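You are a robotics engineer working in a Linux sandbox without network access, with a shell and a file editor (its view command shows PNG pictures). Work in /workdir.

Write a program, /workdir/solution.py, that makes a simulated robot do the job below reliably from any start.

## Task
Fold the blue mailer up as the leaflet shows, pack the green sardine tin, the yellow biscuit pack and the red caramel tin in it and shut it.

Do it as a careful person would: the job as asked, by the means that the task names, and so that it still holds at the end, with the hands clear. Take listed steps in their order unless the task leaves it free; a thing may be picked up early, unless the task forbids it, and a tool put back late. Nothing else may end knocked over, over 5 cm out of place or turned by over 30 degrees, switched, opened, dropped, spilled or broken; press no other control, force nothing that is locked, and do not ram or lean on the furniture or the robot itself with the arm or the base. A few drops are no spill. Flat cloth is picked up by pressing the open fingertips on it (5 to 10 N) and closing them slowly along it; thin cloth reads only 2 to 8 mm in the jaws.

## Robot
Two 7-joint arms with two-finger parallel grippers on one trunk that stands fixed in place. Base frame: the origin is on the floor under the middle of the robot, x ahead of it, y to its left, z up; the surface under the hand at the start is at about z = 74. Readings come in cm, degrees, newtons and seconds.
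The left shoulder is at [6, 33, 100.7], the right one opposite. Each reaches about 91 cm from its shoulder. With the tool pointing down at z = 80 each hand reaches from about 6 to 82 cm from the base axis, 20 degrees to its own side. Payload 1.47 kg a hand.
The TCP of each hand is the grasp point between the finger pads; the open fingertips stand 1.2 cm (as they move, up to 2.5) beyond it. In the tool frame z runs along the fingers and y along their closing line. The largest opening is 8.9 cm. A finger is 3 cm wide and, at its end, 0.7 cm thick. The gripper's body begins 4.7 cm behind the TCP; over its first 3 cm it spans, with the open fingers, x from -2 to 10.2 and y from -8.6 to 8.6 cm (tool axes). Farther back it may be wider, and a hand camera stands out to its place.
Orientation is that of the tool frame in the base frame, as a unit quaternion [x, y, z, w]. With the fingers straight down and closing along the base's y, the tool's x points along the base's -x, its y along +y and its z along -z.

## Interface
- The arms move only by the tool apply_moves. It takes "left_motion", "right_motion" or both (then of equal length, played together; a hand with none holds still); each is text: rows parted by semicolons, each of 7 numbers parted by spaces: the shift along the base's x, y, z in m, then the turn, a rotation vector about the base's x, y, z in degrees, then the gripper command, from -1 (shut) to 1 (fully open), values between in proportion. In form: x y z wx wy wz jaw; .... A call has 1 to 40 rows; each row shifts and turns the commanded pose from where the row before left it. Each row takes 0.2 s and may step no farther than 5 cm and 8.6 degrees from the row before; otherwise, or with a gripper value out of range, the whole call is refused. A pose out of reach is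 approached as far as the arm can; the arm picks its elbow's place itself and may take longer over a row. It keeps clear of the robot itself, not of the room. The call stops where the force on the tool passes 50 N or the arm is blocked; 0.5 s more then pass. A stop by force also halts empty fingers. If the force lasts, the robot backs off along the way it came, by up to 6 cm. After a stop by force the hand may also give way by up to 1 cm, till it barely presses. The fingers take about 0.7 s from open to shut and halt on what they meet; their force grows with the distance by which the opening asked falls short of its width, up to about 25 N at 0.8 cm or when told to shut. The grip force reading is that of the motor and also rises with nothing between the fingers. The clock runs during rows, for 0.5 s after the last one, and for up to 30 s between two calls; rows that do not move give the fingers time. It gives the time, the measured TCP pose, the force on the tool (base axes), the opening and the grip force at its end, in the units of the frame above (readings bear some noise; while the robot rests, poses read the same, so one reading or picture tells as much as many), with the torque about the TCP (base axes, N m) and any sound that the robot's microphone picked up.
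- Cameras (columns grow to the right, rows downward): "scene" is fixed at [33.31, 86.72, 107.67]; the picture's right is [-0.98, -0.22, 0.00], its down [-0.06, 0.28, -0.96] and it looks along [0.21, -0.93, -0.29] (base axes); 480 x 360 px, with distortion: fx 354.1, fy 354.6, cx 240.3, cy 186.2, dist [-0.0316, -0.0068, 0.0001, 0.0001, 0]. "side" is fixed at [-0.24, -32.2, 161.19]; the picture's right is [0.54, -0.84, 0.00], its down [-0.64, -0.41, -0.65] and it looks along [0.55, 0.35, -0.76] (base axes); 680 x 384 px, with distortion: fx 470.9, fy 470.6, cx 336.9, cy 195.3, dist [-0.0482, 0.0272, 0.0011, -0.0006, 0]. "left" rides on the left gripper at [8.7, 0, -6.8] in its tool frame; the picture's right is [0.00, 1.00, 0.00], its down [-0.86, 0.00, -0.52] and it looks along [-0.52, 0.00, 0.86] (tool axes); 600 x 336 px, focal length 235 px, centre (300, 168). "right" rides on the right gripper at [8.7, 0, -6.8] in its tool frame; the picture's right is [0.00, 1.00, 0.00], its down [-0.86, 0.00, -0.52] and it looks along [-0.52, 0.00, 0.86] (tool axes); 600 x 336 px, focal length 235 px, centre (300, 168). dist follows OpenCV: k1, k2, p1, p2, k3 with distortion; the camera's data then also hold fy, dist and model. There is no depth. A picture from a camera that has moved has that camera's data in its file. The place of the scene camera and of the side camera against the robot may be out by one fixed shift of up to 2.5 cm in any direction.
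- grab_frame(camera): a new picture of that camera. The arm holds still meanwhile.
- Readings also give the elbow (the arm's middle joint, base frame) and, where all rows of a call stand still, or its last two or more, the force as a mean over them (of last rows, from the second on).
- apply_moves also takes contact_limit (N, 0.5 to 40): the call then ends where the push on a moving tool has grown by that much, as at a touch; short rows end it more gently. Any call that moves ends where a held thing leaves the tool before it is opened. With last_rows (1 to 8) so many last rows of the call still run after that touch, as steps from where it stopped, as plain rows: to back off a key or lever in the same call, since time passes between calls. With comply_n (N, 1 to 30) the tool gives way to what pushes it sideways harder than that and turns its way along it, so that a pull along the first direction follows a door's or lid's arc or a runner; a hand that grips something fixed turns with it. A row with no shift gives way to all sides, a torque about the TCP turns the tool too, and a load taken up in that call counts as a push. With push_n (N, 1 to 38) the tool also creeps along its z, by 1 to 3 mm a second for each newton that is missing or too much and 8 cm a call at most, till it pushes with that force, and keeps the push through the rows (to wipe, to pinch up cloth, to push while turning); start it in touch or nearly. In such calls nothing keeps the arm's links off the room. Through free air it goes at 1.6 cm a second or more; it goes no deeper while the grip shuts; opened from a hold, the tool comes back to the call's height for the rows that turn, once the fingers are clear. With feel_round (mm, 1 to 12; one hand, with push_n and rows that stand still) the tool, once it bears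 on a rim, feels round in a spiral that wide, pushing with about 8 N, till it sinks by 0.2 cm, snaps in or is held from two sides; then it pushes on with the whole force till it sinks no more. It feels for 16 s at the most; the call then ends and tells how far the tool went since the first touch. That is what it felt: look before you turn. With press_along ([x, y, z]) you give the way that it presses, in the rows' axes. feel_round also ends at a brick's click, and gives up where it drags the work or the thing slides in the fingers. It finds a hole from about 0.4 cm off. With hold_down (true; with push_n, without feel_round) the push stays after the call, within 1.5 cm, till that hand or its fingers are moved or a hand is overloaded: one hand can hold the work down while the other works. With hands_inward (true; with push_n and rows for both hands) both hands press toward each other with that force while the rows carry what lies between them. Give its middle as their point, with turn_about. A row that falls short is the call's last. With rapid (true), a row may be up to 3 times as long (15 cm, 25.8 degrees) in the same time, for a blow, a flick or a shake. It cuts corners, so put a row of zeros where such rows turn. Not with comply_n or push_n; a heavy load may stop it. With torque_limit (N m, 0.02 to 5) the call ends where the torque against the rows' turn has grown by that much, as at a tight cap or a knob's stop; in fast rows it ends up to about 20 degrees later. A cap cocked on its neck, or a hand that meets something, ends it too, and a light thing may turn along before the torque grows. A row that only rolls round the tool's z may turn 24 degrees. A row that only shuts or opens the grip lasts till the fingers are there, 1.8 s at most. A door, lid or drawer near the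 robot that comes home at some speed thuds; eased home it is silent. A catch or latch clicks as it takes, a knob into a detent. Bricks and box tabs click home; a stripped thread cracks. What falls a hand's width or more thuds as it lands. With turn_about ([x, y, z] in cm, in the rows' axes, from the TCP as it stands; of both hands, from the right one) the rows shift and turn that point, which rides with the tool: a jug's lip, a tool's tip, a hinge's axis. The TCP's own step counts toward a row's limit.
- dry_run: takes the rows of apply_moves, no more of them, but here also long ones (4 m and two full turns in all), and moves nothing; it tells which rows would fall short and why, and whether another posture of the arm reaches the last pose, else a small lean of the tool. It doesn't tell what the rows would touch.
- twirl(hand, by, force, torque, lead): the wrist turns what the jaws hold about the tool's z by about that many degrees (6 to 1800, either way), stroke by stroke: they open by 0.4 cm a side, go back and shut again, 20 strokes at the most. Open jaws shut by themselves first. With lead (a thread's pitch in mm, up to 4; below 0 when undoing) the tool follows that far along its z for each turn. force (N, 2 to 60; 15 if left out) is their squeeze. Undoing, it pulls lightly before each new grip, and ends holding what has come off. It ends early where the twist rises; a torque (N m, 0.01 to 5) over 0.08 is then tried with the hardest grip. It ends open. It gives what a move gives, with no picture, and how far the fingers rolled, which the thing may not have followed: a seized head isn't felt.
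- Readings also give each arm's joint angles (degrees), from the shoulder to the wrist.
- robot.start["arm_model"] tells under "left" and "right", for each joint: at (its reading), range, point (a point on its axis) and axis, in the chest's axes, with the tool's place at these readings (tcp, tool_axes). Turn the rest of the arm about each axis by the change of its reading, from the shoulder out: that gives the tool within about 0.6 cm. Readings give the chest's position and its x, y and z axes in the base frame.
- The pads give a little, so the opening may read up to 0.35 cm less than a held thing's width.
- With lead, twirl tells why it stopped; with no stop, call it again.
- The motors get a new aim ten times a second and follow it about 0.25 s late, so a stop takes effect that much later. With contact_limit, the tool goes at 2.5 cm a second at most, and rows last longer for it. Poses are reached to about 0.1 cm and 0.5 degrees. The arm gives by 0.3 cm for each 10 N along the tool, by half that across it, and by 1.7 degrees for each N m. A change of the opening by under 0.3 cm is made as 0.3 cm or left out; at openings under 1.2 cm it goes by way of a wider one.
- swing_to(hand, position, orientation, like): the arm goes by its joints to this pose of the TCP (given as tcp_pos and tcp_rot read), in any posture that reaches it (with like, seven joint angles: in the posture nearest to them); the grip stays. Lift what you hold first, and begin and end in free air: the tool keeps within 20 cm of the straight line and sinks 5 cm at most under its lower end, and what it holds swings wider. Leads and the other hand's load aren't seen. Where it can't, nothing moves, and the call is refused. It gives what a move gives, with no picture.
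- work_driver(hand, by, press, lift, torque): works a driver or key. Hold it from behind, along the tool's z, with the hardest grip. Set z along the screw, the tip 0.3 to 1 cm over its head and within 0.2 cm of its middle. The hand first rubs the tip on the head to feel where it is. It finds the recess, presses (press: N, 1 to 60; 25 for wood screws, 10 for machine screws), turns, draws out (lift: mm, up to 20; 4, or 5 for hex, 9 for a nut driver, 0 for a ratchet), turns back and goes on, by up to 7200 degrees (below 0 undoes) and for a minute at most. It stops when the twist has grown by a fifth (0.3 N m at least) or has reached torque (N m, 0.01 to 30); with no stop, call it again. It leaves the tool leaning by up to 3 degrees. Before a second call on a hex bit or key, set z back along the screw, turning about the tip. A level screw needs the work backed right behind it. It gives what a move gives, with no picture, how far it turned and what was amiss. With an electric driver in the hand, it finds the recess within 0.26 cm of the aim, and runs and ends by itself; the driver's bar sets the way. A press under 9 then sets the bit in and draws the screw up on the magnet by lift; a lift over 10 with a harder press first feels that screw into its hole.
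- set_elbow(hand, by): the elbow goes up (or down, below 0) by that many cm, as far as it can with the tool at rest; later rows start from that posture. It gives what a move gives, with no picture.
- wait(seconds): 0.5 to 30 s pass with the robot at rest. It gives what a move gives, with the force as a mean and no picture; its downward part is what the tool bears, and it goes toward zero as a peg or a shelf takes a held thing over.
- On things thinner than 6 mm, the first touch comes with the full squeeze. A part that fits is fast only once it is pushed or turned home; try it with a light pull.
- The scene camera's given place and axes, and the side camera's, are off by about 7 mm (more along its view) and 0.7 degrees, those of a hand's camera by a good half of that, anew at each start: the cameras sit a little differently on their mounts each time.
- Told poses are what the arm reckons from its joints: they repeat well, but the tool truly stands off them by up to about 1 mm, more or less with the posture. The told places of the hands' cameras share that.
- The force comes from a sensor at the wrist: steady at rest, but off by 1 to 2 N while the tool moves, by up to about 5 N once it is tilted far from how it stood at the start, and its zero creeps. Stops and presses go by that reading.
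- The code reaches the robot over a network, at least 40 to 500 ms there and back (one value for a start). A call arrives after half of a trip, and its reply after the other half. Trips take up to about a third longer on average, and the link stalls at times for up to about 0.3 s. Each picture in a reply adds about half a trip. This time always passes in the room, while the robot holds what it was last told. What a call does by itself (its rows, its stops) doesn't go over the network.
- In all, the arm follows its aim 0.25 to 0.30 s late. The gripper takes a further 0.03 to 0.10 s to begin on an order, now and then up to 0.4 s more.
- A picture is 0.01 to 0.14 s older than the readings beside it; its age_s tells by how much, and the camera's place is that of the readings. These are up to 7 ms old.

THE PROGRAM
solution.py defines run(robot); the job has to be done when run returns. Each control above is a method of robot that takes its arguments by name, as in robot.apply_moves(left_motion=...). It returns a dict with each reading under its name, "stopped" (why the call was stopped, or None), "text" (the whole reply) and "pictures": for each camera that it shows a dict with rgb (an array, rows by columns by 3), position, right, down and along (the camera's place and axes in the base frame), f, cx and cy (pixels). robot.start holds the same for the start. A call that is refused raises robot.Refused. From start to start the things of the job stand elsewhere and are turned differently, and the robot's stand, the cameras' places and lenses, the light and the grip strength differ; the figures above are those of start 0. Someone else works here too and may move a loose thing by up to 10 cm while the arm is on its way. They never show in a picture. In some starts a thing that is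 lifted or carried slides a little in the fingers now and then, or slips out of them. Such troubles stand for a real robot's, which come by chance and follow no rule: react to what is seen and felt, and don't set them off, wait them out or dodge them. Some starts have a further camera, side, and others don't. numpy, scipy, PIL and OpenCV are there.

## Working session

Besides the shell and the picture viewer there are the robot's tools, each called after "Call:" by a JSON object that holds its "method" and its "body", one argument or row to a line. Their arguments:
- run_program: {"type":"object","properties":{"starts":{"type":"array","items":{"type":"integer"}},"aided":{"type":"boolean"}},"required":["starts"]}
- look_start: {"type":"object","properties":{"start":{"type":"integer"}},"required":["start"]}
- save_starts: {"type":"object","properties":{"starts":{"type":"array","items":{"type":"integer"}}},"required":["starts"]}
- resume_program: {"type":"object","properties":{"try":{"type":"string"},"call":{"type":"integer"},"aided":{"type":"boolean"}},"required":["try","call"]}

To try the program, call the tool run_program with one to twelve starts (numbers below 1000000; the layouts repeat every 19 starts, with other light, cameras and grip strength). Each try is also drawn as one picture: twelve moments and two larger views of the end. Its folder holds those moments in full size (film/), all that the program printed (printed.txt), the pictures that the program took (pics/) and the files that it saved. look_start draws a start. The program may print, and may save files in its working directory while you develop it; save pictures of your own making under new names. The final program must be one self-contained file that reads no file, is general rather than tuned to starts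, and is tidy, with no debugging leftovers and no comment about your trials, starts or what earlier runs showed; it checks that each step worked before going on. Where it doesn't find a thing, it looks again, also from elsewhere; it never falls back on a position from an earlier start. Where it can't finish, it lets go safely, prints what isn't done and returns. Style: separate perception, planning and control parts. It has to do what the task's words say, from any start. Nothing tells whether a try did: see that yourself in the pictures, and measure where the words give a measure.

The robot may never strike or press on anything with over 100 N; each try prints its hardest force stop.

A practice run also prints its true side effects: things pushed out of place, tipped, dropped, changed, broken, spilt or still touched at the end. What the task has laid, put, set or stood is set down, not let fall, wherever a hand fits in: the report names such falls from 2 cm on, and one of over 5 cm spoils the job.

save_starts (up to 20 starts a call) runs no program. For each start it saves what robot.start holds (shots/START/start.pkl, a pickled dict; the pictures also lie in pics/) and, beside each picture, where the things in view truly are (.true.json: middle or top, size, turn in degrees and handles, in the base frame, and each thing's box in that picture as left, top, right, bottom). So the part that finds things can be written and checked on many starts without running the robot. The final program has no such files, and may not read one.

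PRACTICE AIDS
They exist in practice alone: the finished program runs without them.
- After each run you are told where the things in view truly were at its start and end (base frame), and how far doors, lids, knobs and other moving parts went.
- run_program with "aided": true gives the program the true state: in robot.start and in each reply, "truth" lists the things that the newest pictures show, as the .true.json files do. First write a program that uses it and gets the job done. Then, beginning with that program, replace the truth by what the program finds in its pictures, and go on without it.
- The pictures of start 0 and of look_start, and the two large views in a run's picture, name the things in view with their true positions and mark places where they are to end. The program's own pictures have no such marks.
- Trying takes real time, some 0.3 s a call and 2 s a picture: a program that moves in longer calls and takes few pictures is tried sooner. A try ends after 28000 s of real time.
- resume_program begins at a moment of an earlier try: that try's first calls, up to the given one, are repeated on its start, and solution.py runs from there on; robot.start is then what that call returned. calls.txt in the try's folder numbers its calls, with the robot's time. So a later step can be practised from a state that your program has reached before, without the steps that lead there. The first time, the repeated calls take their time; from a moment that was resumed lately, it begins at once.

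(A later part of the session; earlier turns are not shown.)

View /workdir/pics/leaf2.png

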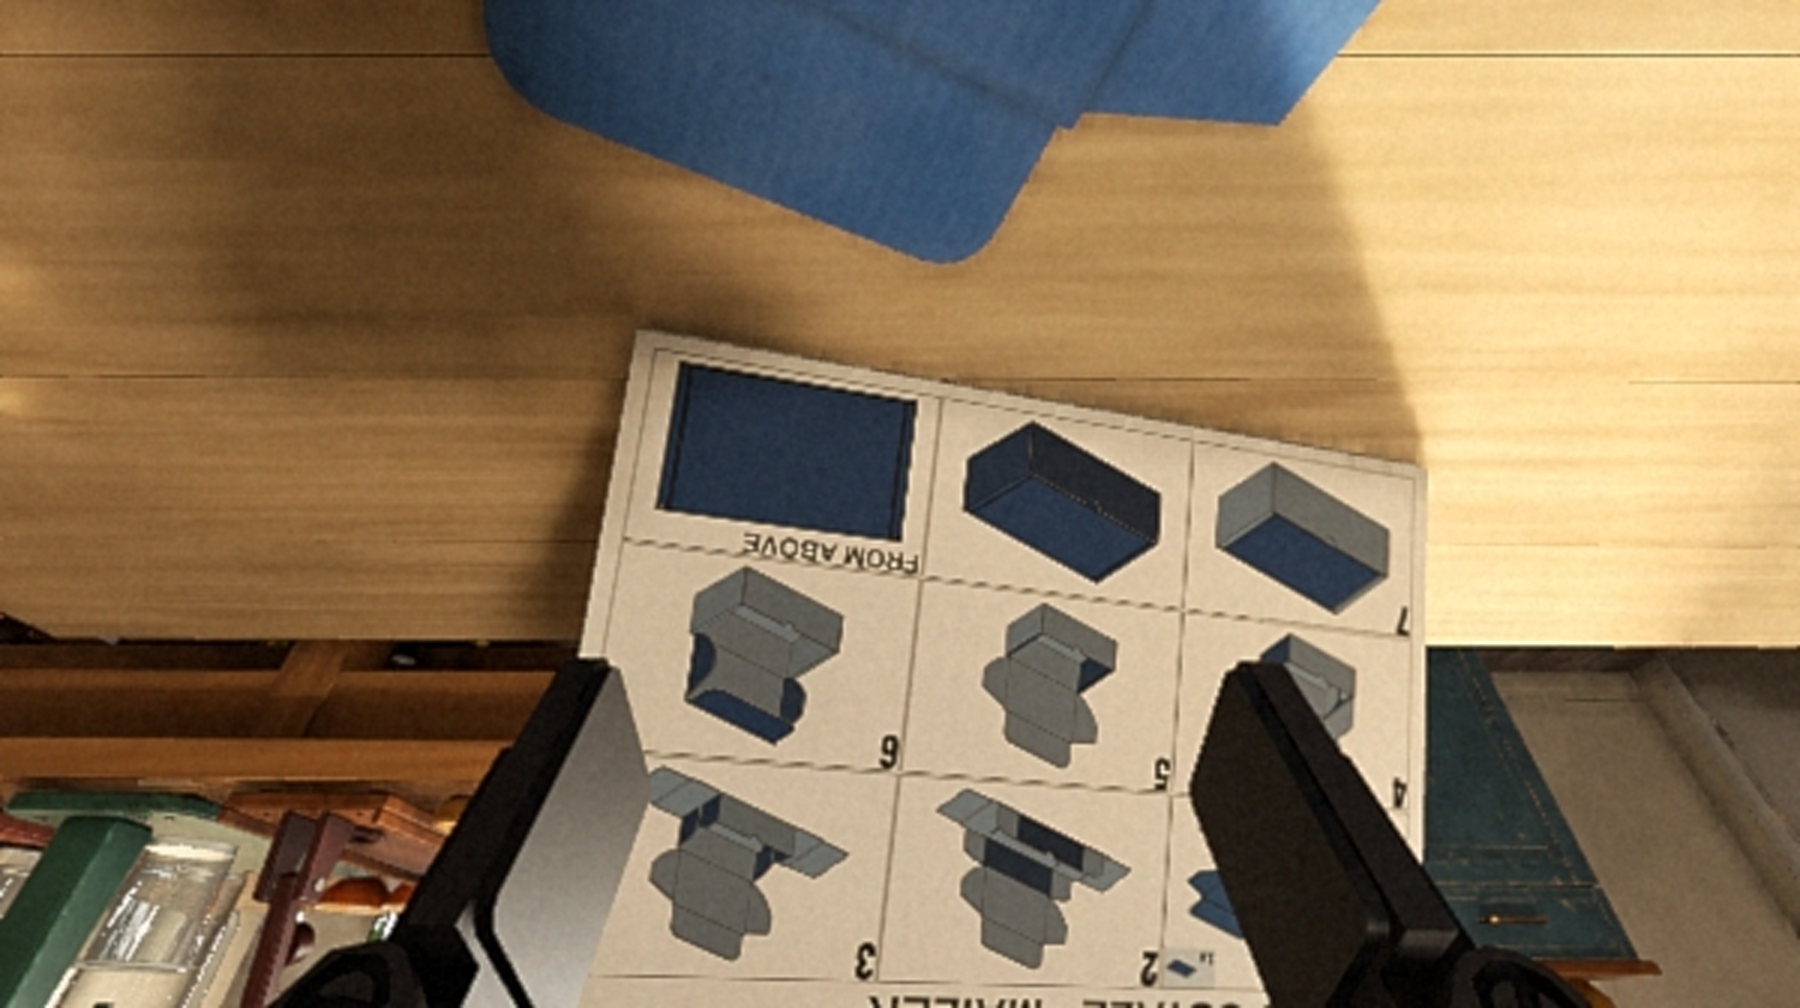

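View /workdir/pics/blank2.png

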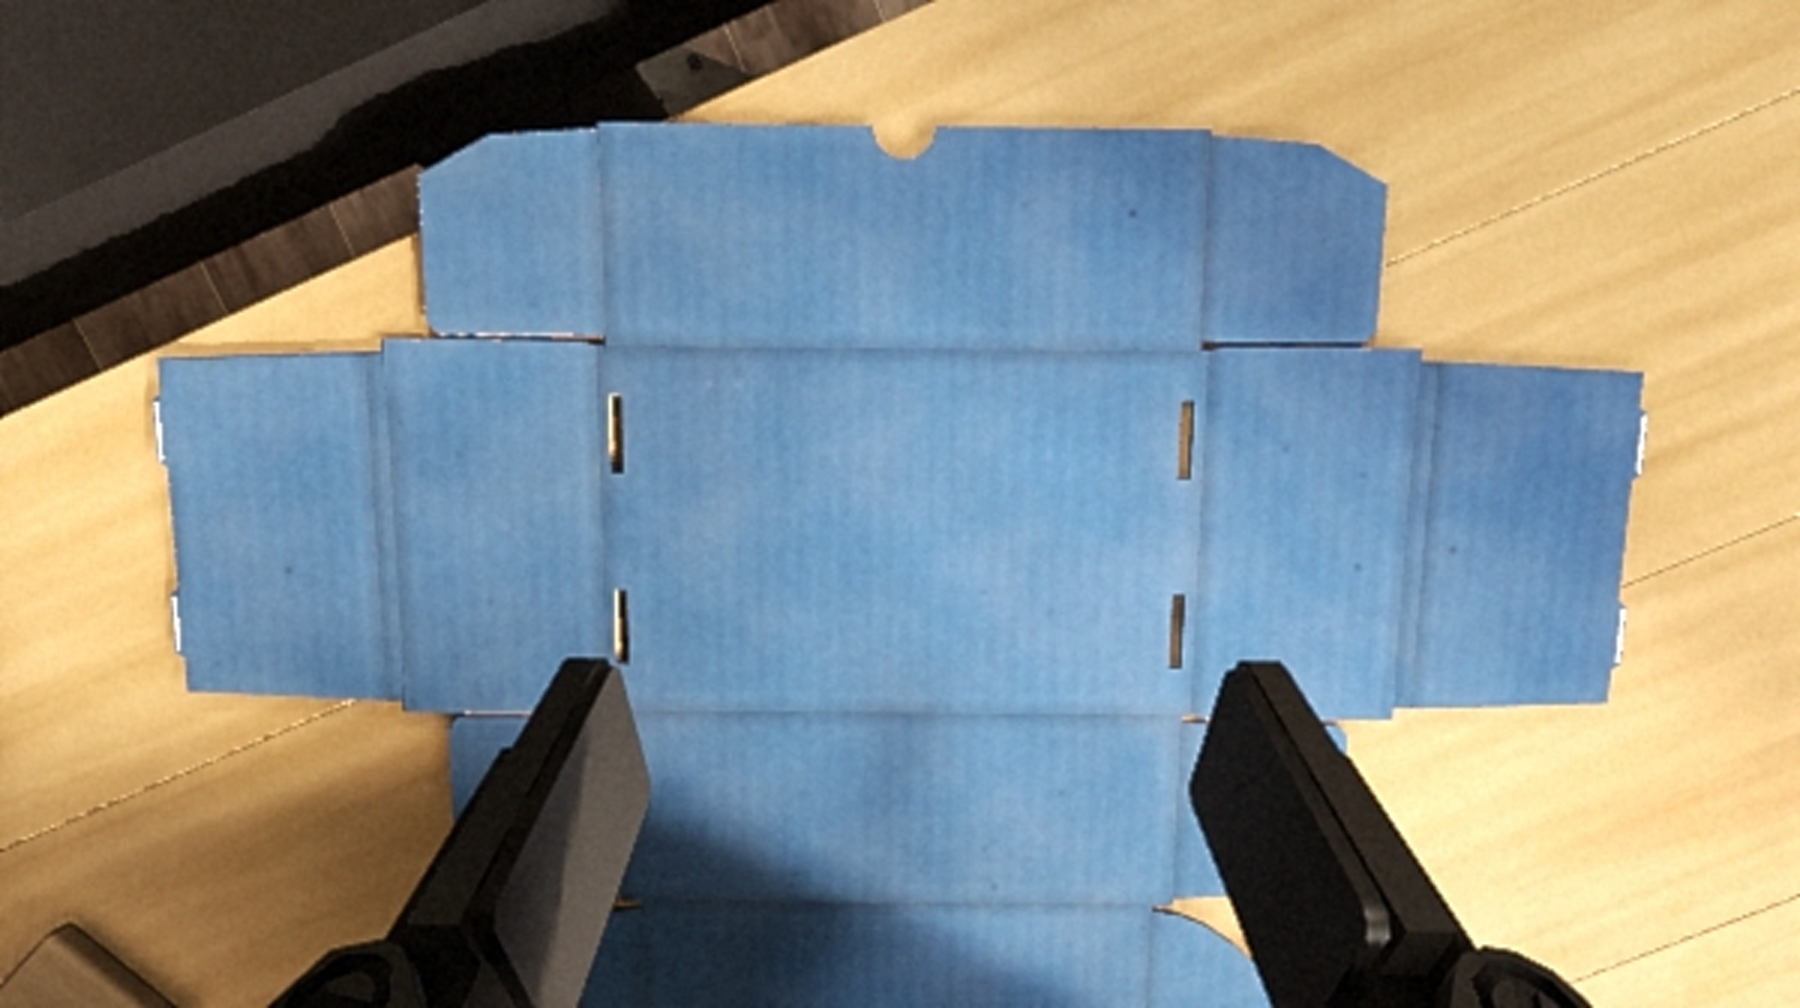

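```bash
cd /workdir; cat dev/show.py; python3 - <<'E'
import cv2, numpy as np
ims=[cv2.resize(cv2.imread(f'shots/{s}/pics/000_left.png'),(400,224)) for s in range(19)]
ims.append(ims[0]*0)
for i,m in enumerate(ims): cv2.putText(m,str(i),(5,20),0,.7,(0,255,255),2)
cv2.imwrite('pics/a.png',np.vstack([np.hstack(ims[r*4:r*4+4]) for r in range(5)]))
ims=[cv2.resize(cv2.imread(f'shots/{s}/pics/000_scene.png'),(320,240)) for s in range(19)]
ims.append(ims[0]*0)
for i,m in enumerate(ims): cv2.putText(m,str(i),(5,20),0,.7,(0,255,255),2)
cv2.imwrite('pics/b.png',np.vstack([np.hstack(ims[r*5:r*5+5]) for r in range(4)]))
E
```

```text
import sys,glob,cv2,numpy as np
# show.py run scale cols names...
import os
if os.path.exists('/workdir/pics/a.png'): os.remove('/workdir/pics/a.png')
run=sorted(glob.glob('/workdir/runs/*'))[-1] if sys.argv[1]=='-' else glob.glob('/workdir/runs/%03d_*'%int(sys.argv[1]))[0]
sc=float(sys.argv[2]); cols=int(sys.argv[3]); ims=[]
names=sys.argv[4:]
fs=[]
if not names: fs=sorted(glob.glob(run+'/p[0-9]*.png'))
for n in names:
    fs+=sorted(glob.glob(run+'/p%03d_*.png'%int(n))) if n.isdigit() else sorted(glob.glob(run+'/'+n))
for f in fs:
    im=cv2.imread(f); im=cv2.resize(im,None,fx=sc,fy=sc,interpolation=cv2.INTER_CUBIC if sc>1 else cv2.INTER_AREA)
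    cv2.putText(im,f.split('/')[-1][:-4],(5,20),0,.6,(0,0,255),2); ims.append(im)
H=max(i.shape[0] for i in ims);W=max(i.shape[1] for i in ims)
ims=[cv2.copyMakeBorder(i,0,H-i.shape[0],0,W-i.shape[1],0) for i in ims]
while len(ims)%cols: ims.append(ims[0]*0)
cv2.imwrite('/workdir/pics/a.png',np.vstack([np.hstack(ims[i:i+cols]) for i in range(0,len(ims),cols)]))
```

View /workdir/pics/a.png

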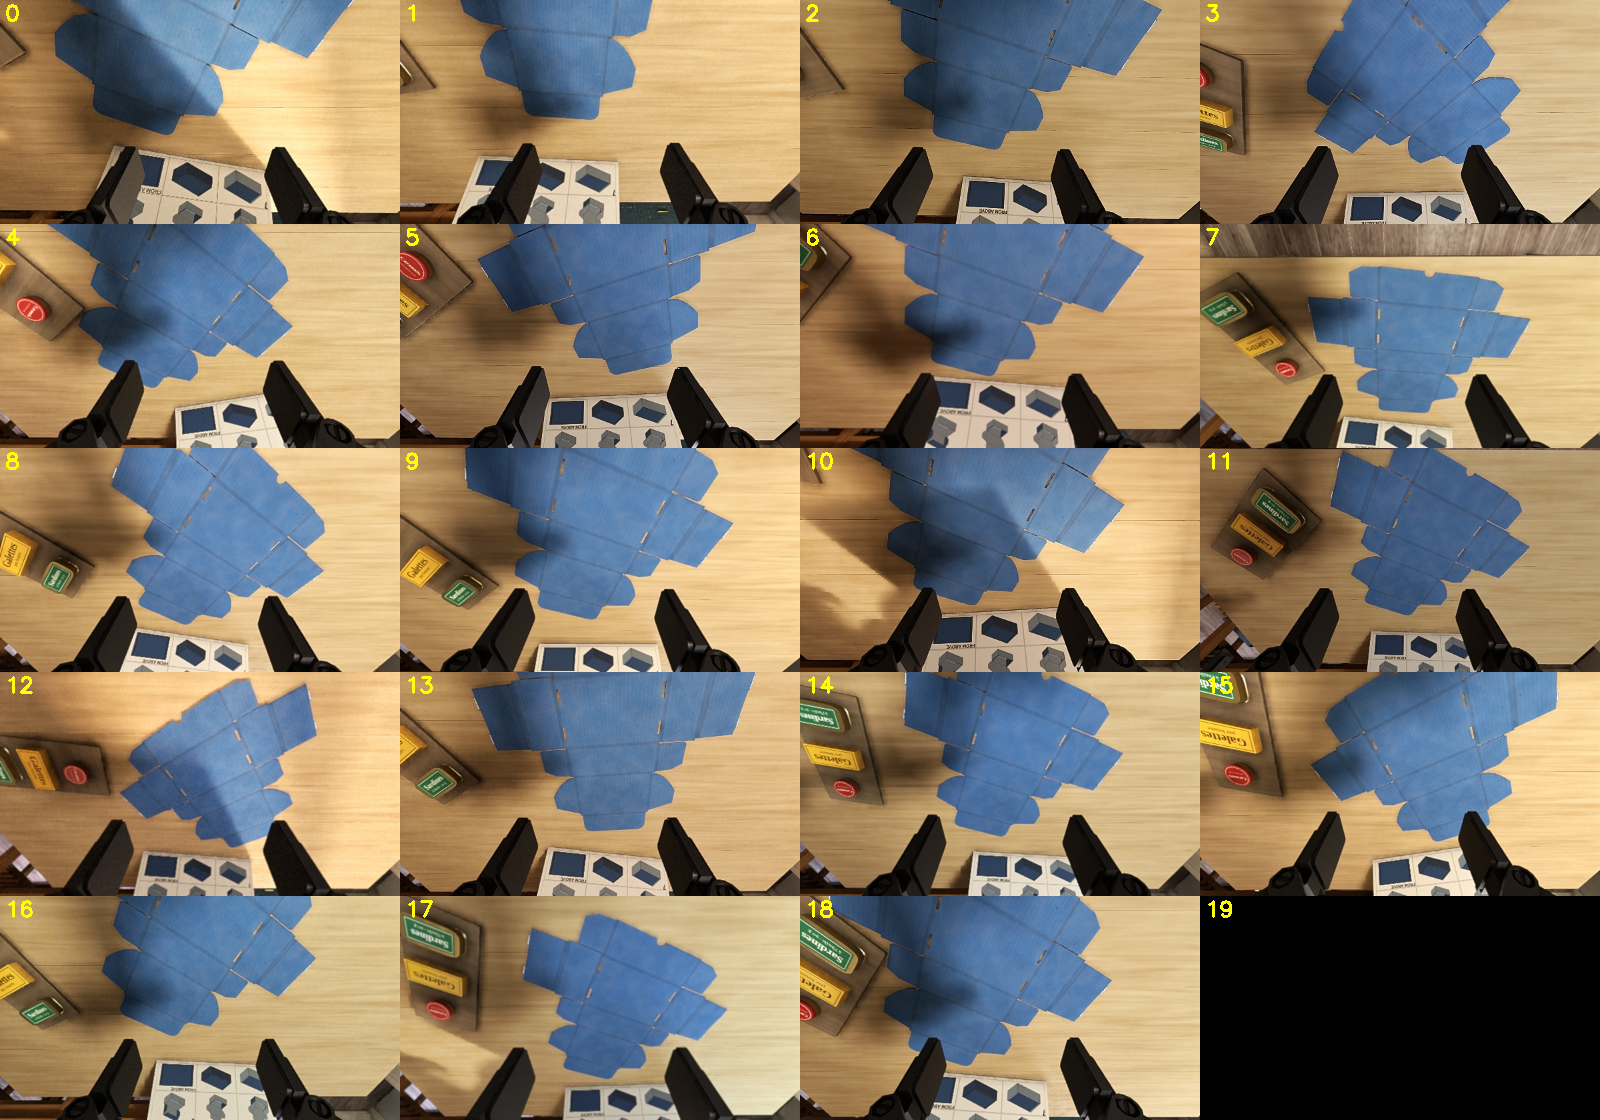

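View /workdir/pics/b.png

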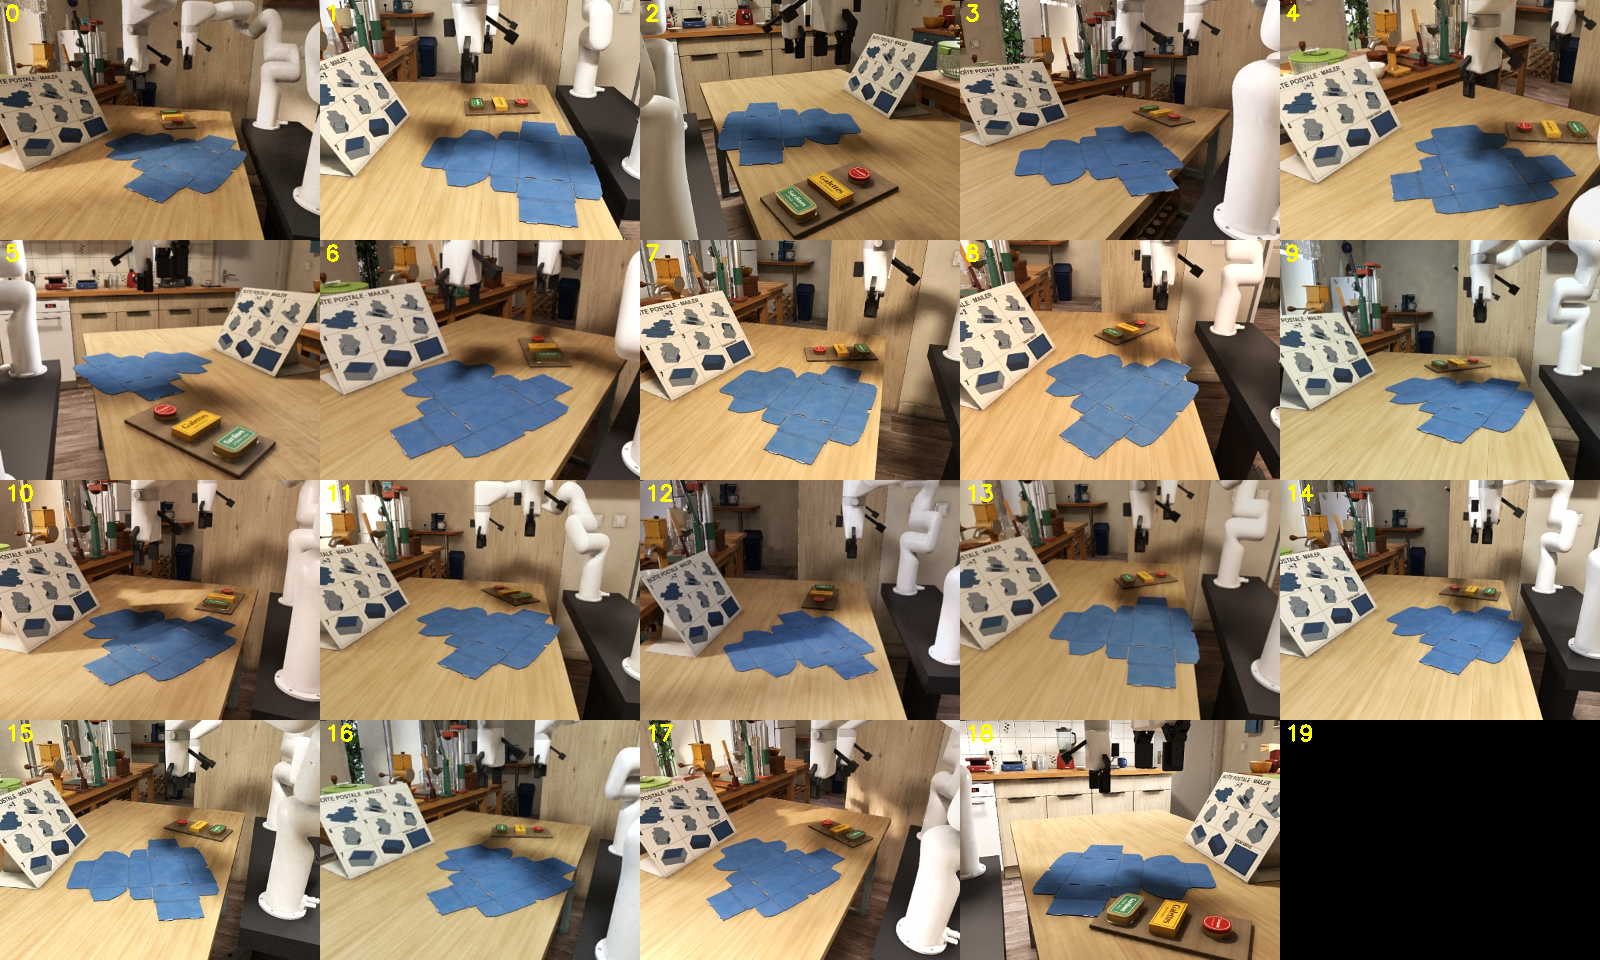

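```bash
cd /workdir; ls runs | tr '\n' ' '; echo; for r in 052 053 056; do echo == $r; cat runs/${r}_*/log.txt | sed 's/the force on the tool changed by as much as was asked; the commanded pose now lies on the row.s line, as far along as the tool got/TOUCH/; s/  */ /g' | sed 's/F=[0-9]* B=.*ri=[0-9]*//' | cut -c1-170 | head -70; done
```

```text
002_start0 003_start13 004_start13 005_start13 006_start7 007_start7 008_start7 009_start7 010_start7 011_start7 012_start7 013_start7 014_start13 015_start13 016_start13 017_start7 018_start13 019_start13 020_start13 021_start6 022_start10 023_start10 024_start7 025_start7 026_start7 027_start7 028_start7 029_start7 030_start7 031_start7 032_start7 033_start7 034_start7 035_start7 036_start7 037_start7 038_start7 039_start7 040_start7 041_start7 042_start7 043_start7 044_start7 045_start7 046_start7 047_start7 048_start7 049_start7 050_start7 051_start7 052_start7 053_start7 054_start7 055_start7 056_start7 
== 052
#256 =  L=-1 lw=10 box=(45.4,27.7,74.2) y-105 t0 (45.43,27.74,74.00)
#258 in t=516 l:(-14.8,11.1,13.5) e(.07,.04,.09) f(.5,.0,-.1) r:f(1,0,9) |  L=-1 lw=10 
#259 wing t=518 l:(-15.0,7.0,13.5) e(.01,.03,.07) f(.6,.5,-.3) r:f(1,0,9) |  L=1 lw=16 box=(45.4,27.8,74.2) y-104 t0 
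#260 wing t=520 l:(-14.1,4.5,13.5) e(-.03,.07,.07) f(-1.5,.6,.7) r:f(2,0,10) |  lw=39 box=(45.3,27.8,74.2) y-104 t0 
#261 wing t=522 l:(-11.8,2.6,13.4) e(-.02,.07,.03) f(-1.5,.6,.3) r:f(2,1,10) |  lw=78 
#262 wing t=523 l:(-9.4,1.9,13.5) e(-.02,.04,.14) f(-1.7,.4,.0) r:f(4,0,11) | B=91 rfe=90 lbe=90 rbe=90 lo=90 lt=79 li=100 ro=90 rt=79 ri=101 L=3 lw=108 box=(45.3,27.8,74
#263 wing t=524 l:(-7.2,2.3,13.4) e(.00,-.02,.01) f(-1.5,-1.0,.0) r:f(3,-1,10) | B=91 rfe=90 lbe=90 rbe=90 lo=90 lt=79 li=100 ro=90 rt=79 ri=101 lw=135 box=(45.4,27.7,74.
#264 wing t=526 l:(-5.3,4.1,13.5) e(-.03,.03,.05) f(-.6,-1.1,-.6) r:f(2,-1,9) | rfe=90 lbe=90 rbe=90 lo=90 lt=79 li=100 ro=90 rt=79 ri=101 L=-3 lw=160 box=(45.5,27.7,74.3
#265 wing t=527 l:(-4.8,4.9,13.5) e(.04,.01,.06) f(-.4,-1.0,-.3) r:f(3,1,11) | B=89 rfe=90 lbe=90 rbe=90 lt=79 li=100 ro=90 rt=79 ri=101 L=-3 lw=168 
#266 out t=531 l:(-19.9,5.9,19.4) e(.03,.08,.02) f(.3,-.0,-.8) r:f(1,0,9) |  L=-2 lw=89 box=(45.5,27.7,74.2) y-105 t0 
#268 =  L=-2 lw=89 box=(45.4,27.7,74.2) y-105 t0 (45.43,27.72,74.00)
== 053
#271 =  L=-2 lw=89 box=(45.4,27.7,74.2) y-105 t0 (45.43,27.72,74.00)
#273 carry t=539 r:(10.3,.0,4.0) e(-.26,-.08,.03) f(-2.3,.5,11.3) |  L=-1 box=(44.1,18.4,74.3) y-100 t1 
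#275 =  L=-1 box=(44.1,18.3,74.3) y-100 t1 (44.06,18.30,74.00)
#277 touch t=547 l:(-11.9,.0,7.4) e(-.15,.05,.93) f(.2,-1.4,4.7) r:f(1,1,2) | B=89 rfe=90 lbe=90 rbe=90 lo=90 lt=79 li=100 ro=90 rt=79 ri=101 lw=89 box=(44.1,18.0,74.2) y
#278 bear t=549 l:(-11.9,.2,7.3) e(.08,.12,-.43) f(2.2,-3.0,15.1) | B=89 rfe=90 lbe=90 rbe=90 lo=90 lt=79 li=100 ro=90 rt=79 ri=101 lw=89 box=(44.0,18.1,74.2) y-100 t0 
#280 up t=552 r:(10.8,.1,9.6) e(-.00,.02,-.02) f(.4,.8,.5) l:f(2,-3,15) | rfe=90 lbe=90 rbe=90 lo=90 lt=79 li=100 ro=90 rt=78 ri=101 L=-2 lw=89 box=(44.1,18.1,74.2) y-100
#282 = rfe=90 lbe=90 rbe=90 lo=90 lt=79 li=100 ro=90 rt=78 ri=101 lw=89 (44.10,18.10,74.00)
 car (29.0,25.8,2.0) 32 bis (34.0,18.0,2.0) 32 sar (39.1,9.9,2.0) 32
#286 grip t=562 r:(29.0,25.8,1.7) e(-.02,.01,-.07) f(.3,.2,-.3) l:f(2,-2,15) |  lw=89 
#287 lift t=564 r:(29.0,25.8,3.1) e(-.03,-.04,-.01) f(.3,.4,-.3) l:f(2,-2,15) |  lw=89 
 w 5.48 F 18.6
#292 lower t=575 r:(2.3,-1.6,2.1) e(-.01,-.07,-.00) f(.2,.3,-.4) l:f(-0,-2,14) |  lw=89 box=(44.1,18.1,74.1) y-100 t0 
#293 touch t=577 r:(2.3,-1.6,.6) e(.00,-.08,.06) f(.0,.5,.2) l:f(-0,-2,14) |  lw=89 
#295 up t=581 r:(2.2,-1.5,3.9) e(-.05,.07,-.02) f(.2,.2,.1) l:f(-0,-2,14) |  lw=89 
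 car (2.2,-1.4,1.3) 90 bis (34.0,18.0,2.0) 32 sar (39.1,9.9,2.0) 32
#297 touch t=585 r:(.9,-1.5,2.1) e(-.10,-.07,.64) f(.1,.5,.8) l:f(-0,-2,14) |  lw=89 
#298 slide t=588 r:(4.9,-2.5,2.2) e(-.23,.15,.02) f(-1.8,1.2,5.5) l:f(-0,-2,14) | F=89 lfe=90 rfe=90 rbe=90 lo=90 lt=79 li=100 ro=90 rt=78 ri=101 lw=89 
#299 up t=590 r:(5.3,-2.6,3.7) e(.21,-.04,-.28) f(.1,.5,.2) l:f(-0,-3,16) | F=89 lfe=90 rfe=90 rbe=90 lo=90 lt=79 li=100 ro=90 rt=78 ri=101 lw=89 
 car (6.4,-2.5,1.3) 90 bis (34.0,18.0,2.0) 32 sar (39.1,9.9,2.0) 32
#303 grip t=599 r:(33.9,18.1,1.8) e(-.04,.12,.05) f(.0,.4,-.4) l:f(-0,-2,14) |  lw=89 
#304 lift t=601 r:(34.0,18.0,3.2) e(-.01,.07,.17) f(.2,.4,-.4) l:f(-0,-2,14) |  lw=89 
 w 4.89 F 9.7
#309 lower t=612 r:(-2.0,.4,2.2) e(.02,.11,.10) f(.6,.6,-.1) l:f(-0,-2,15) |  L=-2 lw=89 
#310 touch t=614 r:(-2.1,.4,1.4) e(-.06,.08,.85) f(.1,.5,.2) l:f(-1,-2,14) |  L=-2 lw=89 
#312 up t=617 r:(-2.0,.4,4.7) e(.04,.05,.02) f(.1,.2,-.3) l:f(-0,-2,15) |  L=-1 lw=88 
 car (6.4,-2.5,1.3) 90 bis (-2.1,.3,1.3) 90 sar (39.1,9.9,2.0) 32
#314 touch t=622 r:(-.4,.4,2.1) e(.06,.05,.63) f(.2,.3,.5) l:f(-0,-2,14) |  L=-2 lw=88 
#315 slide t=625 r:(-4.9,.6,2.1) e(.22,.04,-.06) f(8.3,-1.5,7.4) l:f(-2,-1,13) |  L=-2 lw=86 box=(44.2,18.1,74.1) y-100 t0 
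#316 up t=626 r:(-4.9,.5,3.5) e(.49,-.14,-.38) f(3.8,.2,-2.3) l:f(-3,-2,15) |  L=-2 lw=86 
 car (6.3,-2.5,1.3) 90 bis (-5.3,.6,1.3) 85 sar (39.1,9.9,2.0) 32
 route margin right -310.2 [ 480. -359. 255. 135. 361. -315. -98.]
#317 travel^ t=629 r:(18.5,-3.8,10.4) e(-20.59,-13.71,.19) f(.2,.6,.1) | lfe=90 rfe=90 rbe=90 lo=90 lt=79 li=101 ro=90 rt=78 ri=101 lw=88 rw=14 box=(44.2,17.6,74.1) y-100
#320 grip t=634 r:(39.1,9.9,1.7) e(.05,.02,-.04) f(.5,.4,-1.1) |  L=-1 lw=88 
#321 lift t=636 r:(39.0,9.9,3.1) e(-.04,-.03,.06) f(.5,.2,-1.1) |  L=-1 lw=88 
 w 5.59 F 16.3
#326 lower t=648 r:(-.1,.5,2.5) e(-.05,-.04,.45) f(.1,.4,-1.2) |  L=-2 lw=88 ['the right forearm leant on something, up to 11 N', "stopped in row 5 (right hand): TOUCH"]
#327 touch t=649 r:(-.1,.5,2.5) e(-.10,-.01,1.90) f(.4,.5,.5) |  L=-2 lw=88 
#329 up t=652 r:(.0,.6,5.7) e(.12,.06,-.07) f(.8,.6,-.1) |  L=-1 lw=88 
 car (6.8,-2.6,1.3) 90 bis (-4.8,.7,1.3) 85 sar (.5,.6,2.3) 85
#331 touch t=657 r:(-3.1,.7,2.1) e(.06,.00,.61) f(.5,.5,1.5) |  L=-3 lw=88 
#332 slide t=659 r:(-4.0,.5,2.1) e(.02,.03,-.03) f(3.3,-.1,5.8) |  L=-2 lw=88 box=(44.2,17.7,74.1) y-100 t0 
#333 up t=660 r:(-4.1,.5,3.8) e(.15,-.06,-.13) f(.5,.1,-.1) |  L=-1 lw=88 
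 car (6.7,-2.6,1.3) 90 bis (-5.4,.7,1.3) 84 sar (.6,.6,1.3) 85
#335 touch t=664 r:(5.5,-2.6,2.2) e(.04,-.00,.66) f(.0,.3,.8) | F=90 lfe=90 rfe=90 rbe=90 lo=90 lt=79 li=101 ro=90 rt=78 ri=101 lw=88 
#336 slide t=666 r:(4.6,-2.6,2.1) e(.02,.02,-.02) f(2.9,-.1,5.2) | F=90 lfe=90 rfe=90 rbe=90 lo=90 lt=79 li=101 ro=90 rt=78 ri=101 lw=88 
#337 up t=667 r:(4.6,-2.6,3.9) e(.22,.00,-.12) f(.2,.2,-.1) | F=90 lfe=90 rfe=90 rbe=90 lo=90 lt=79 li=101 ro=90 rt=78 ri=101 lw=88 
 car (5.7,-2.5,1.3) 90 bis (-5.4,.7,1.3) 84 sar (.5,.6,1.3) 84
#338 up t=669 r:(-.0,.0,10.9) e(-.02,-.00,-.05) f(-.1,.3,.4) |  L=-1 lw=88 
 car (5.7,-2.5,1.3) 90 bis (-5.4,.7,1.3) 84 sar (.5,.6,1.3) 84
#341 =  L=-1 lw=88 (44.17,17.71,74.00)
== 056
#369 = F=90 B=89 lbe=90 lo=90 lt=78 li=101 rt=78 L=-2 T=59 lw=93 rw=75 box=(46.7,17.0,74.1) y-89 t0 (46.67,17.00,74.00)
#370 off t=728 l:(-16.6,-5.5,14.2) e(.10,-.82,-1.15) f(.2,.1,-.4) | F=90 lbe=90 rbe=90 lo=90 lt=78 li=101 ro=90 rt=78 T=59 lw=89 rw=75 
#372 = F=90 lbe=90 rbe=90 lo=90 lt=78 li=101 ro=90 rt=78 T=59 lw=89 rw=75 (46.74,17.00,74.00)
#374 pinch t=734 l:(-6.0,-6.6,4.7) e(.01,.09,.16) f(-1.1,-.1,2.8) | F=90 B=89 rfe=90 lbe=90 lo=90 lt=78 li=101 rt=78 L=-1 lw=89 rw=75 box=(46.8,17.0,74.2) y-89 t0 
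#375 bear t=736 l:(-6.0,-6.5,4.7) e(.01,.12,.15) f(-.8,-2.9,9.7) |  L=-1 lw=89 rw=75 
#377 =  L=-1 lw=89 rw=75 (46.77,17.05,74.00)
#379 wing t=742 r:(5.1,5.0,13.4) e(.04,.04,.02) f(1.5,-1.1,.9) l:f(-0,-1,9) | F=91 lbe=90 rbe=90 lo=90 lt=78 li=101 rt=78 ri=102 L=-4 T=60 rw=163 box=(46.9,17.1,74.1) y-8
#380 out t=746 r:(20.0,5.9,19.4) e(-.01,.10,-.05) f(-.1,.1,.2) l:f(-2,-1,9) |  L=-1 lw=89 rw=88 box=(46.9,17.1,74.2) y-89 t0 
#383 wing t=752 r:(4.7,5.8,13.5) e(-.05,.06,.07) f(1.5,-1.2,1.7) l:f(1,-1,10) | F=90 B=87 lbe=90 rbe=90 lo=90 lt=78 li=101 rt=78 L=-6 T=63 rw=167 box=(47.0,17.1,74.1) y-8
#384 out t=756 r:(19.9,5.9,19.3) e(-.02,.07,-.06) f(-.2,.4,.3) l:f(-1,-1,9) |  L=-1 lw=89 rw=93 box=(46.9,17.1,74.1) y-89 t0 
#387 wing t=762 r:(4.7,5.9,13.4) e(-.01,.14,-.02) f(1.7,-.8,1.2) l:f(-2,-2,11) | F=90 B=87 lbe=90 rbe=90 lo=90 lt=78 li=101 rt=78 L=-6 T=64 rw=168 box=(47.0,17.2,74.1) y-
#389 out t=787 r:(20.0,5.9,19.4) e(.01,.11,-.03) f(-.4,.3,-.1) l:f(-1,-1,9) |  L=-1 lw=89 rw=100 box=(46.9,17.1,74.1) y-89 t0 
 L=-1 lw=89 rw=100 box=(46.9,17.1,74.2) y-89 t0
#394 up t=822 l:(-5.9,-6.7,11.6) e(-.00,-.02,.04) f(.5,.3,-1.0) | F=90 B=89 lbe=90 lo=90 lt=78 li=101 rt=78 L=-1 T=59 lw=89 rw=100 box=(46.9,17.1,74.1) y-89 t0 
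#396 swing r [18, -27, 1, 137, 0, 70, 18] 
#398 = F=90 B=89 lbe=90 lo=90 lt=78 li=101 rt=78 L=-1 T=59 lw=89 rw=100 (46.93,17.12,74.00)
#400 over t=835 l:(-.0,8.1,24.1) e(-.04,.03,-.04) f(-.1,.3,-.3) | B=89 lbe=90 rbe=90 lt=78 li=101 rt=78 ri=102 L=-1 T=54 lw=89 rw=100 
#401 shut t=837 l:(-.1,5.6,21.9) e(-.06,.01,.04) f(.6,.3,.5) | B=90 lbe=90 rbe=90 lt=78 li=101 rt=78 ri=102 L=3 T=69 lw=89 rw=100 
 B=90 lbe=90 rbe=90 lt=78 li=101 rt=78 ri=102 L=3 T=69 lw=89 rw=100 6.1
#403 shut t=840 l:(-.1,3.2,19.5) e(-.12,.00,.15) f(-1.0,.3,2.4) |  L=10 T=94 lw=89 rw=100 
  L=10 T=94 lw=89 rw=100 5.7
#405 shut t=844 l:(-.0,-.1,16.1) e(-.01,-.01,.13) f(-.4,-.8,3.6) |  L=27 T=111 lw=89 rw=100 
  L=27 T=111 lw=89 rw=100 4.4
#407 shut t=847 l:(.0,-1.9,12.9) e(-.00,.01,.25) f(-.9,-1.8,5.0) |  L=46 T=114 lw=89 rw=100 box=(46.9,17.1,74.1) y-90 t0 
  L=46 T=114 lw=89 rw=100 4.5
#409 shut t=849 l:(.0,-2.5,10.8) e(.02,-.05,.17) f(-1.0,-1.2,3.4) |  L=59 T=108 lw=89 rw=100 box=(47.3,17.1,74.1) y-90 t0 
  L=59 T=108 lw=89 rw=100 5.1
#411 shut t=852 l:(.0,-2.8,9.7) e(-.01,.10,.12) f(-.6,.4,3.5) |  L=66 T=104 lw=89 rw=100 box=(47.4,17.1,74.1) y-90 t0 
  L=66 T=104 lw=89 rw=100 6.1
#413 free t=854 l:(-.0,-4.4,10.4) e(-.05,.10,.13) f(-.3,.9,2.9) |  L=66 T=104 lw=89 rw=100 box=(47.0,17.1,74.1) y-89 t0 
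#414 home t=855 l:(-.0,-4.7,9.7) e(-.03,.08,.19) f(.4,.6,2.7) |  L=72 T=102 lw=89 rw=100 
#415 home t=856 l:(-.0,-4.9,8.9) e(-.02,.03,.10) f(1.2,.2,2.3) |  L=79 T=98 lw=89 rw=100 
#416 home t=858 l:(-.0,-5.0,8.2) e(-.03,-.02,-.03) f(.2,.1,1.4) |  L=86 T=94 lw=89 rw=100 
#417 home t=859 l:(-.0,-5.0,7.9) e(-.03,.01,.05) f(.3,.2,2.2) |  L=88 T=92 lw=89 rw=100 
#418 home t=860 l:(-.0,-5.0,7.6) e(-.04,-.01,.06) f(.4,-.3,1.9) |  L=90 T=90 lw=89 rw=100 
#420 =  L=90 T=90 lw=89 rw=100 (47.03,17.10,74.00)
#421 off t=864 l:(-.0,-5.1,12.5) e(.02,-.01,-.08) f(.6,-.1,-.7) |  L=90 T=90 lw=89 rw=100 
#423 =  L=90 T=90 lw=89 rw=100 (47.03,17.10,74.00)
```

```bash
cd /workdir; for r in 021 023 024 025 026 027 028 029 030 031 032 033 034 035 036 037 038 039 040; do echo "== $r $(ls -d runs/${r}_*) $(wc -l < runs/${r}_*/log.txt) $(head -1 runs/${r}_*/log.txt | cut -c1-20) .. $(tail -1 runs/${r}_*/log.txt | cut -c1-150)"; done; for r in 041 042 043 044 045 046 047 048 049 050 051; do echo "== $r $(wc -l < runs/${r}_*/log.txt) $(head -1 runs/${r}_*/log.txt | cut -c1-20) .. $(tail -1 runs/${r}_*/log.txt | cut -c1-150)"; done; head -30 runs/056_*/calls.txt | cut -c1-200
```

```text
== 021 runs/021_start6 23    route margin left .. HALT
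== 023 runs/023_start10 17 #24 =  box=(37.5,19. .. #39 back t=55 r:(7.9,-11.1,3.3) e(.09,.00,.04) f(1.1,-.3,-1.8) l:f(-1,6,24) | F=1 
== 024 runs/024_start7 18 #6 ease t=18 l:(-6.0 .. #23 back t=48 r:(7.8,-10.9,3.1) e(.02,.18,-.07) f(.0,.0,.4) l:f(1,1,25) | F=1 
== 025 runs/025_start7 19 #6 ease t=18 l:(-6.0 .. #24 back t=51 r:(7.7,-11.0,3.2) e(-.07,.03,-.03) f(-.3,-.2,.3) l:f(1,-1,25) | F=1 
== 026 runs/026_start7 25 #8 =  box=(53.8,21.2 .. #40 =  (53.90,21.26,74.00)
== 027 runs/027_start7 6 #16 =  box=(53.9,21. .. 13 3 0  0:F0.1 A10.8 N-4.6 u-0.01 4:F1.9 A8.5 N0.9 u0.03 8:F6.1 A7.9 N1.7 u0.04 11:F8.4 A8.4 N2.4 u0.03 14:F10.5 A9.0 N2.9 u0.05 17:F13.2 A8.9 N3.1 u0
== 028 runs/028_start7 9 #16 =  box=(53.9,21. .. HALT
== 029 runs/029_start7 30 #2 swing[38, 41, 9,  .. HALT
== 030 runs/030_start7 22 #5 swing r [38, 41,  .. #64 = F=79 lfe=-1 rfe=-1 (54.26,21.12,74.00)
== 031 runs/031_start7 4 #62 = F=79 lfe=-1 rf .. HALT
== 032 runs/032_start7 16 #47 = F=68 box=(54.4 .. HALT
== 033 runs/033_start7 3 #83 = F=82 lfe=-1 rf .. HALT
== 034 runs/034_start7 13 #68 = F=82 lfe=-1 rf .. #97 = F=81 B=24 lfe=-1 li=1 L=46 lw=5 (38.62,25.07,74.00)
== 035 runs/035_start7 16    margin left -19.8 .. #105 = F=82 B=75 rfe=-1 lw=2 (43.86,24.50,74.00)
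== 036 runs/036_start7 22 #107 = F=82 B=75 rfe .. HALT
== 037 runs/037_start7 4 #130 = F=90 B=72 lfe .. HALT
== 038 runs/038_start7 15 #130 = F=90 B=72 lfe .. #159 = F=90 B=72 lfe=-1 rfe=81 rbe=69 box=(44.1,24.6,74.2) y-92 t0 (44.06,24.65,74.00)
== 039 runs/039_start7 11 #134 = F=90 B=72 lfe .. #155 = F=90 B=70 lfe=-1 rfe=86 rbe=79 lo=2 lt=1 rt=1 ri=22 (44.08,24.40,74.00)
== 040 runs/040_start7 11 #157 = F=90 B=70 lfe .. #169 = F=90 B=71 lfe=-1 rfe=88 rbe=83 lt=1 ro=74 rt=6 ri=80 (44.10,24.42,74.00)
== 041 40 #85 = F=82 B=13 lfe= .. #159 = F=90 B=77 lfe=1 lbe=-1 rt=8 ri=67 L=7 box=(43.9,24.9,74.2) y-90 t0 (43.93,24.90,74.00)
== 042 28 #130 = F=90 B=72 lfe .. HALT
== 043 41 #137 = F=91 B=70 lfe .. #223 = F=90 B=88 lfe=85 lbe=78 lo=21 lt=1 li=22 rt=28 ri=75 L=-8 lw=4 (45.31,27.36,74.00)
== 044 13 1.08 28.0 .. #228 = F=91 B=88 lfe=85 lbe=79 lo=21 lt=1 li=22 rt=35 ri=75 L=-9 lw=4 (45.39,27.41,74.00)
== 045 10 #219 loosen t=453 r: .. #229 = F=91 B=88 lfe=85 lbe=78 lo=21 lt=1 li=22 rt=35 ri=75 L=-8 lw=4 (45.34,27.31,74.00)
== 046 12 #224 down t=461 r:(1 .. #233 = F=91 B=88 lfe=87 lbe=81 lo=22 lt=1 li=22 rt=38 ri=75 L=-9 lw=4 (45.36,27.38,74.00)
== 047 14 #219 loosen t=452 r: .. #230 = F=91 B=88 lfe=85 lbe=78 lo=21 lt=1 li=22 rt=36 ri=75 L=-9 lw=4 (45.34,27.38,74.00)
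== 048 14 #221 snug t=456 r:(1 .. #231 = F=91 B=88 lfe=85 lbe=78 lo=21 lt=1 li=22 rt=79 ri=100 L=-9 lw=4 (45.31,27.41,74.00)
== 049 21 #228 = F=90 B=88 lfe .. #254 = F=89 B=89 rfe=90 rbe=90 lt=79 li=100 ro=90 rt=79 ri=101 L=-1 lw=10 (45.43,27.74,74.00)
== 050 6 #256 = F=89 B=89 rfe .. HALT
== 051 4 #256 = F=89 B=89 rfe .. HALT
1 1.6 s apply_moves
2 6.0 s swing_to
3 7.5 s apply_moves
4 8.9 s apply_moves
5 10.0 s swing_to
6 11.5 s apply_moves
7 13.5 s apply_moves
8 15.8 s apply_moves
9 18.2 s apply_moves
10 18.6 s grab_frame
11 19.3 s grab_frame
12 20.6 s apply_moves
13 26.5 s swing_to
14 27.9 s apply_moves
15 29.8 s apply_moves
16 31.9 s apply_moves
17 33.5 s apply_moves
18 35.0 s apply_moves
19 36.4 s apply_moves
20 37.7 s apply_moves
21 39.1 s apply_moves
22 40.4 s apply_moves
23 41.8 s apply_moves
24 42.9 s apply_moves
25 43.3 s grab_frame
26 43.9 s grab_frame
27 45.5 s apply_moves
28 47.3 s apply_moves
29 49.5 s apply_moves
30 51.0 s apply_moves
```

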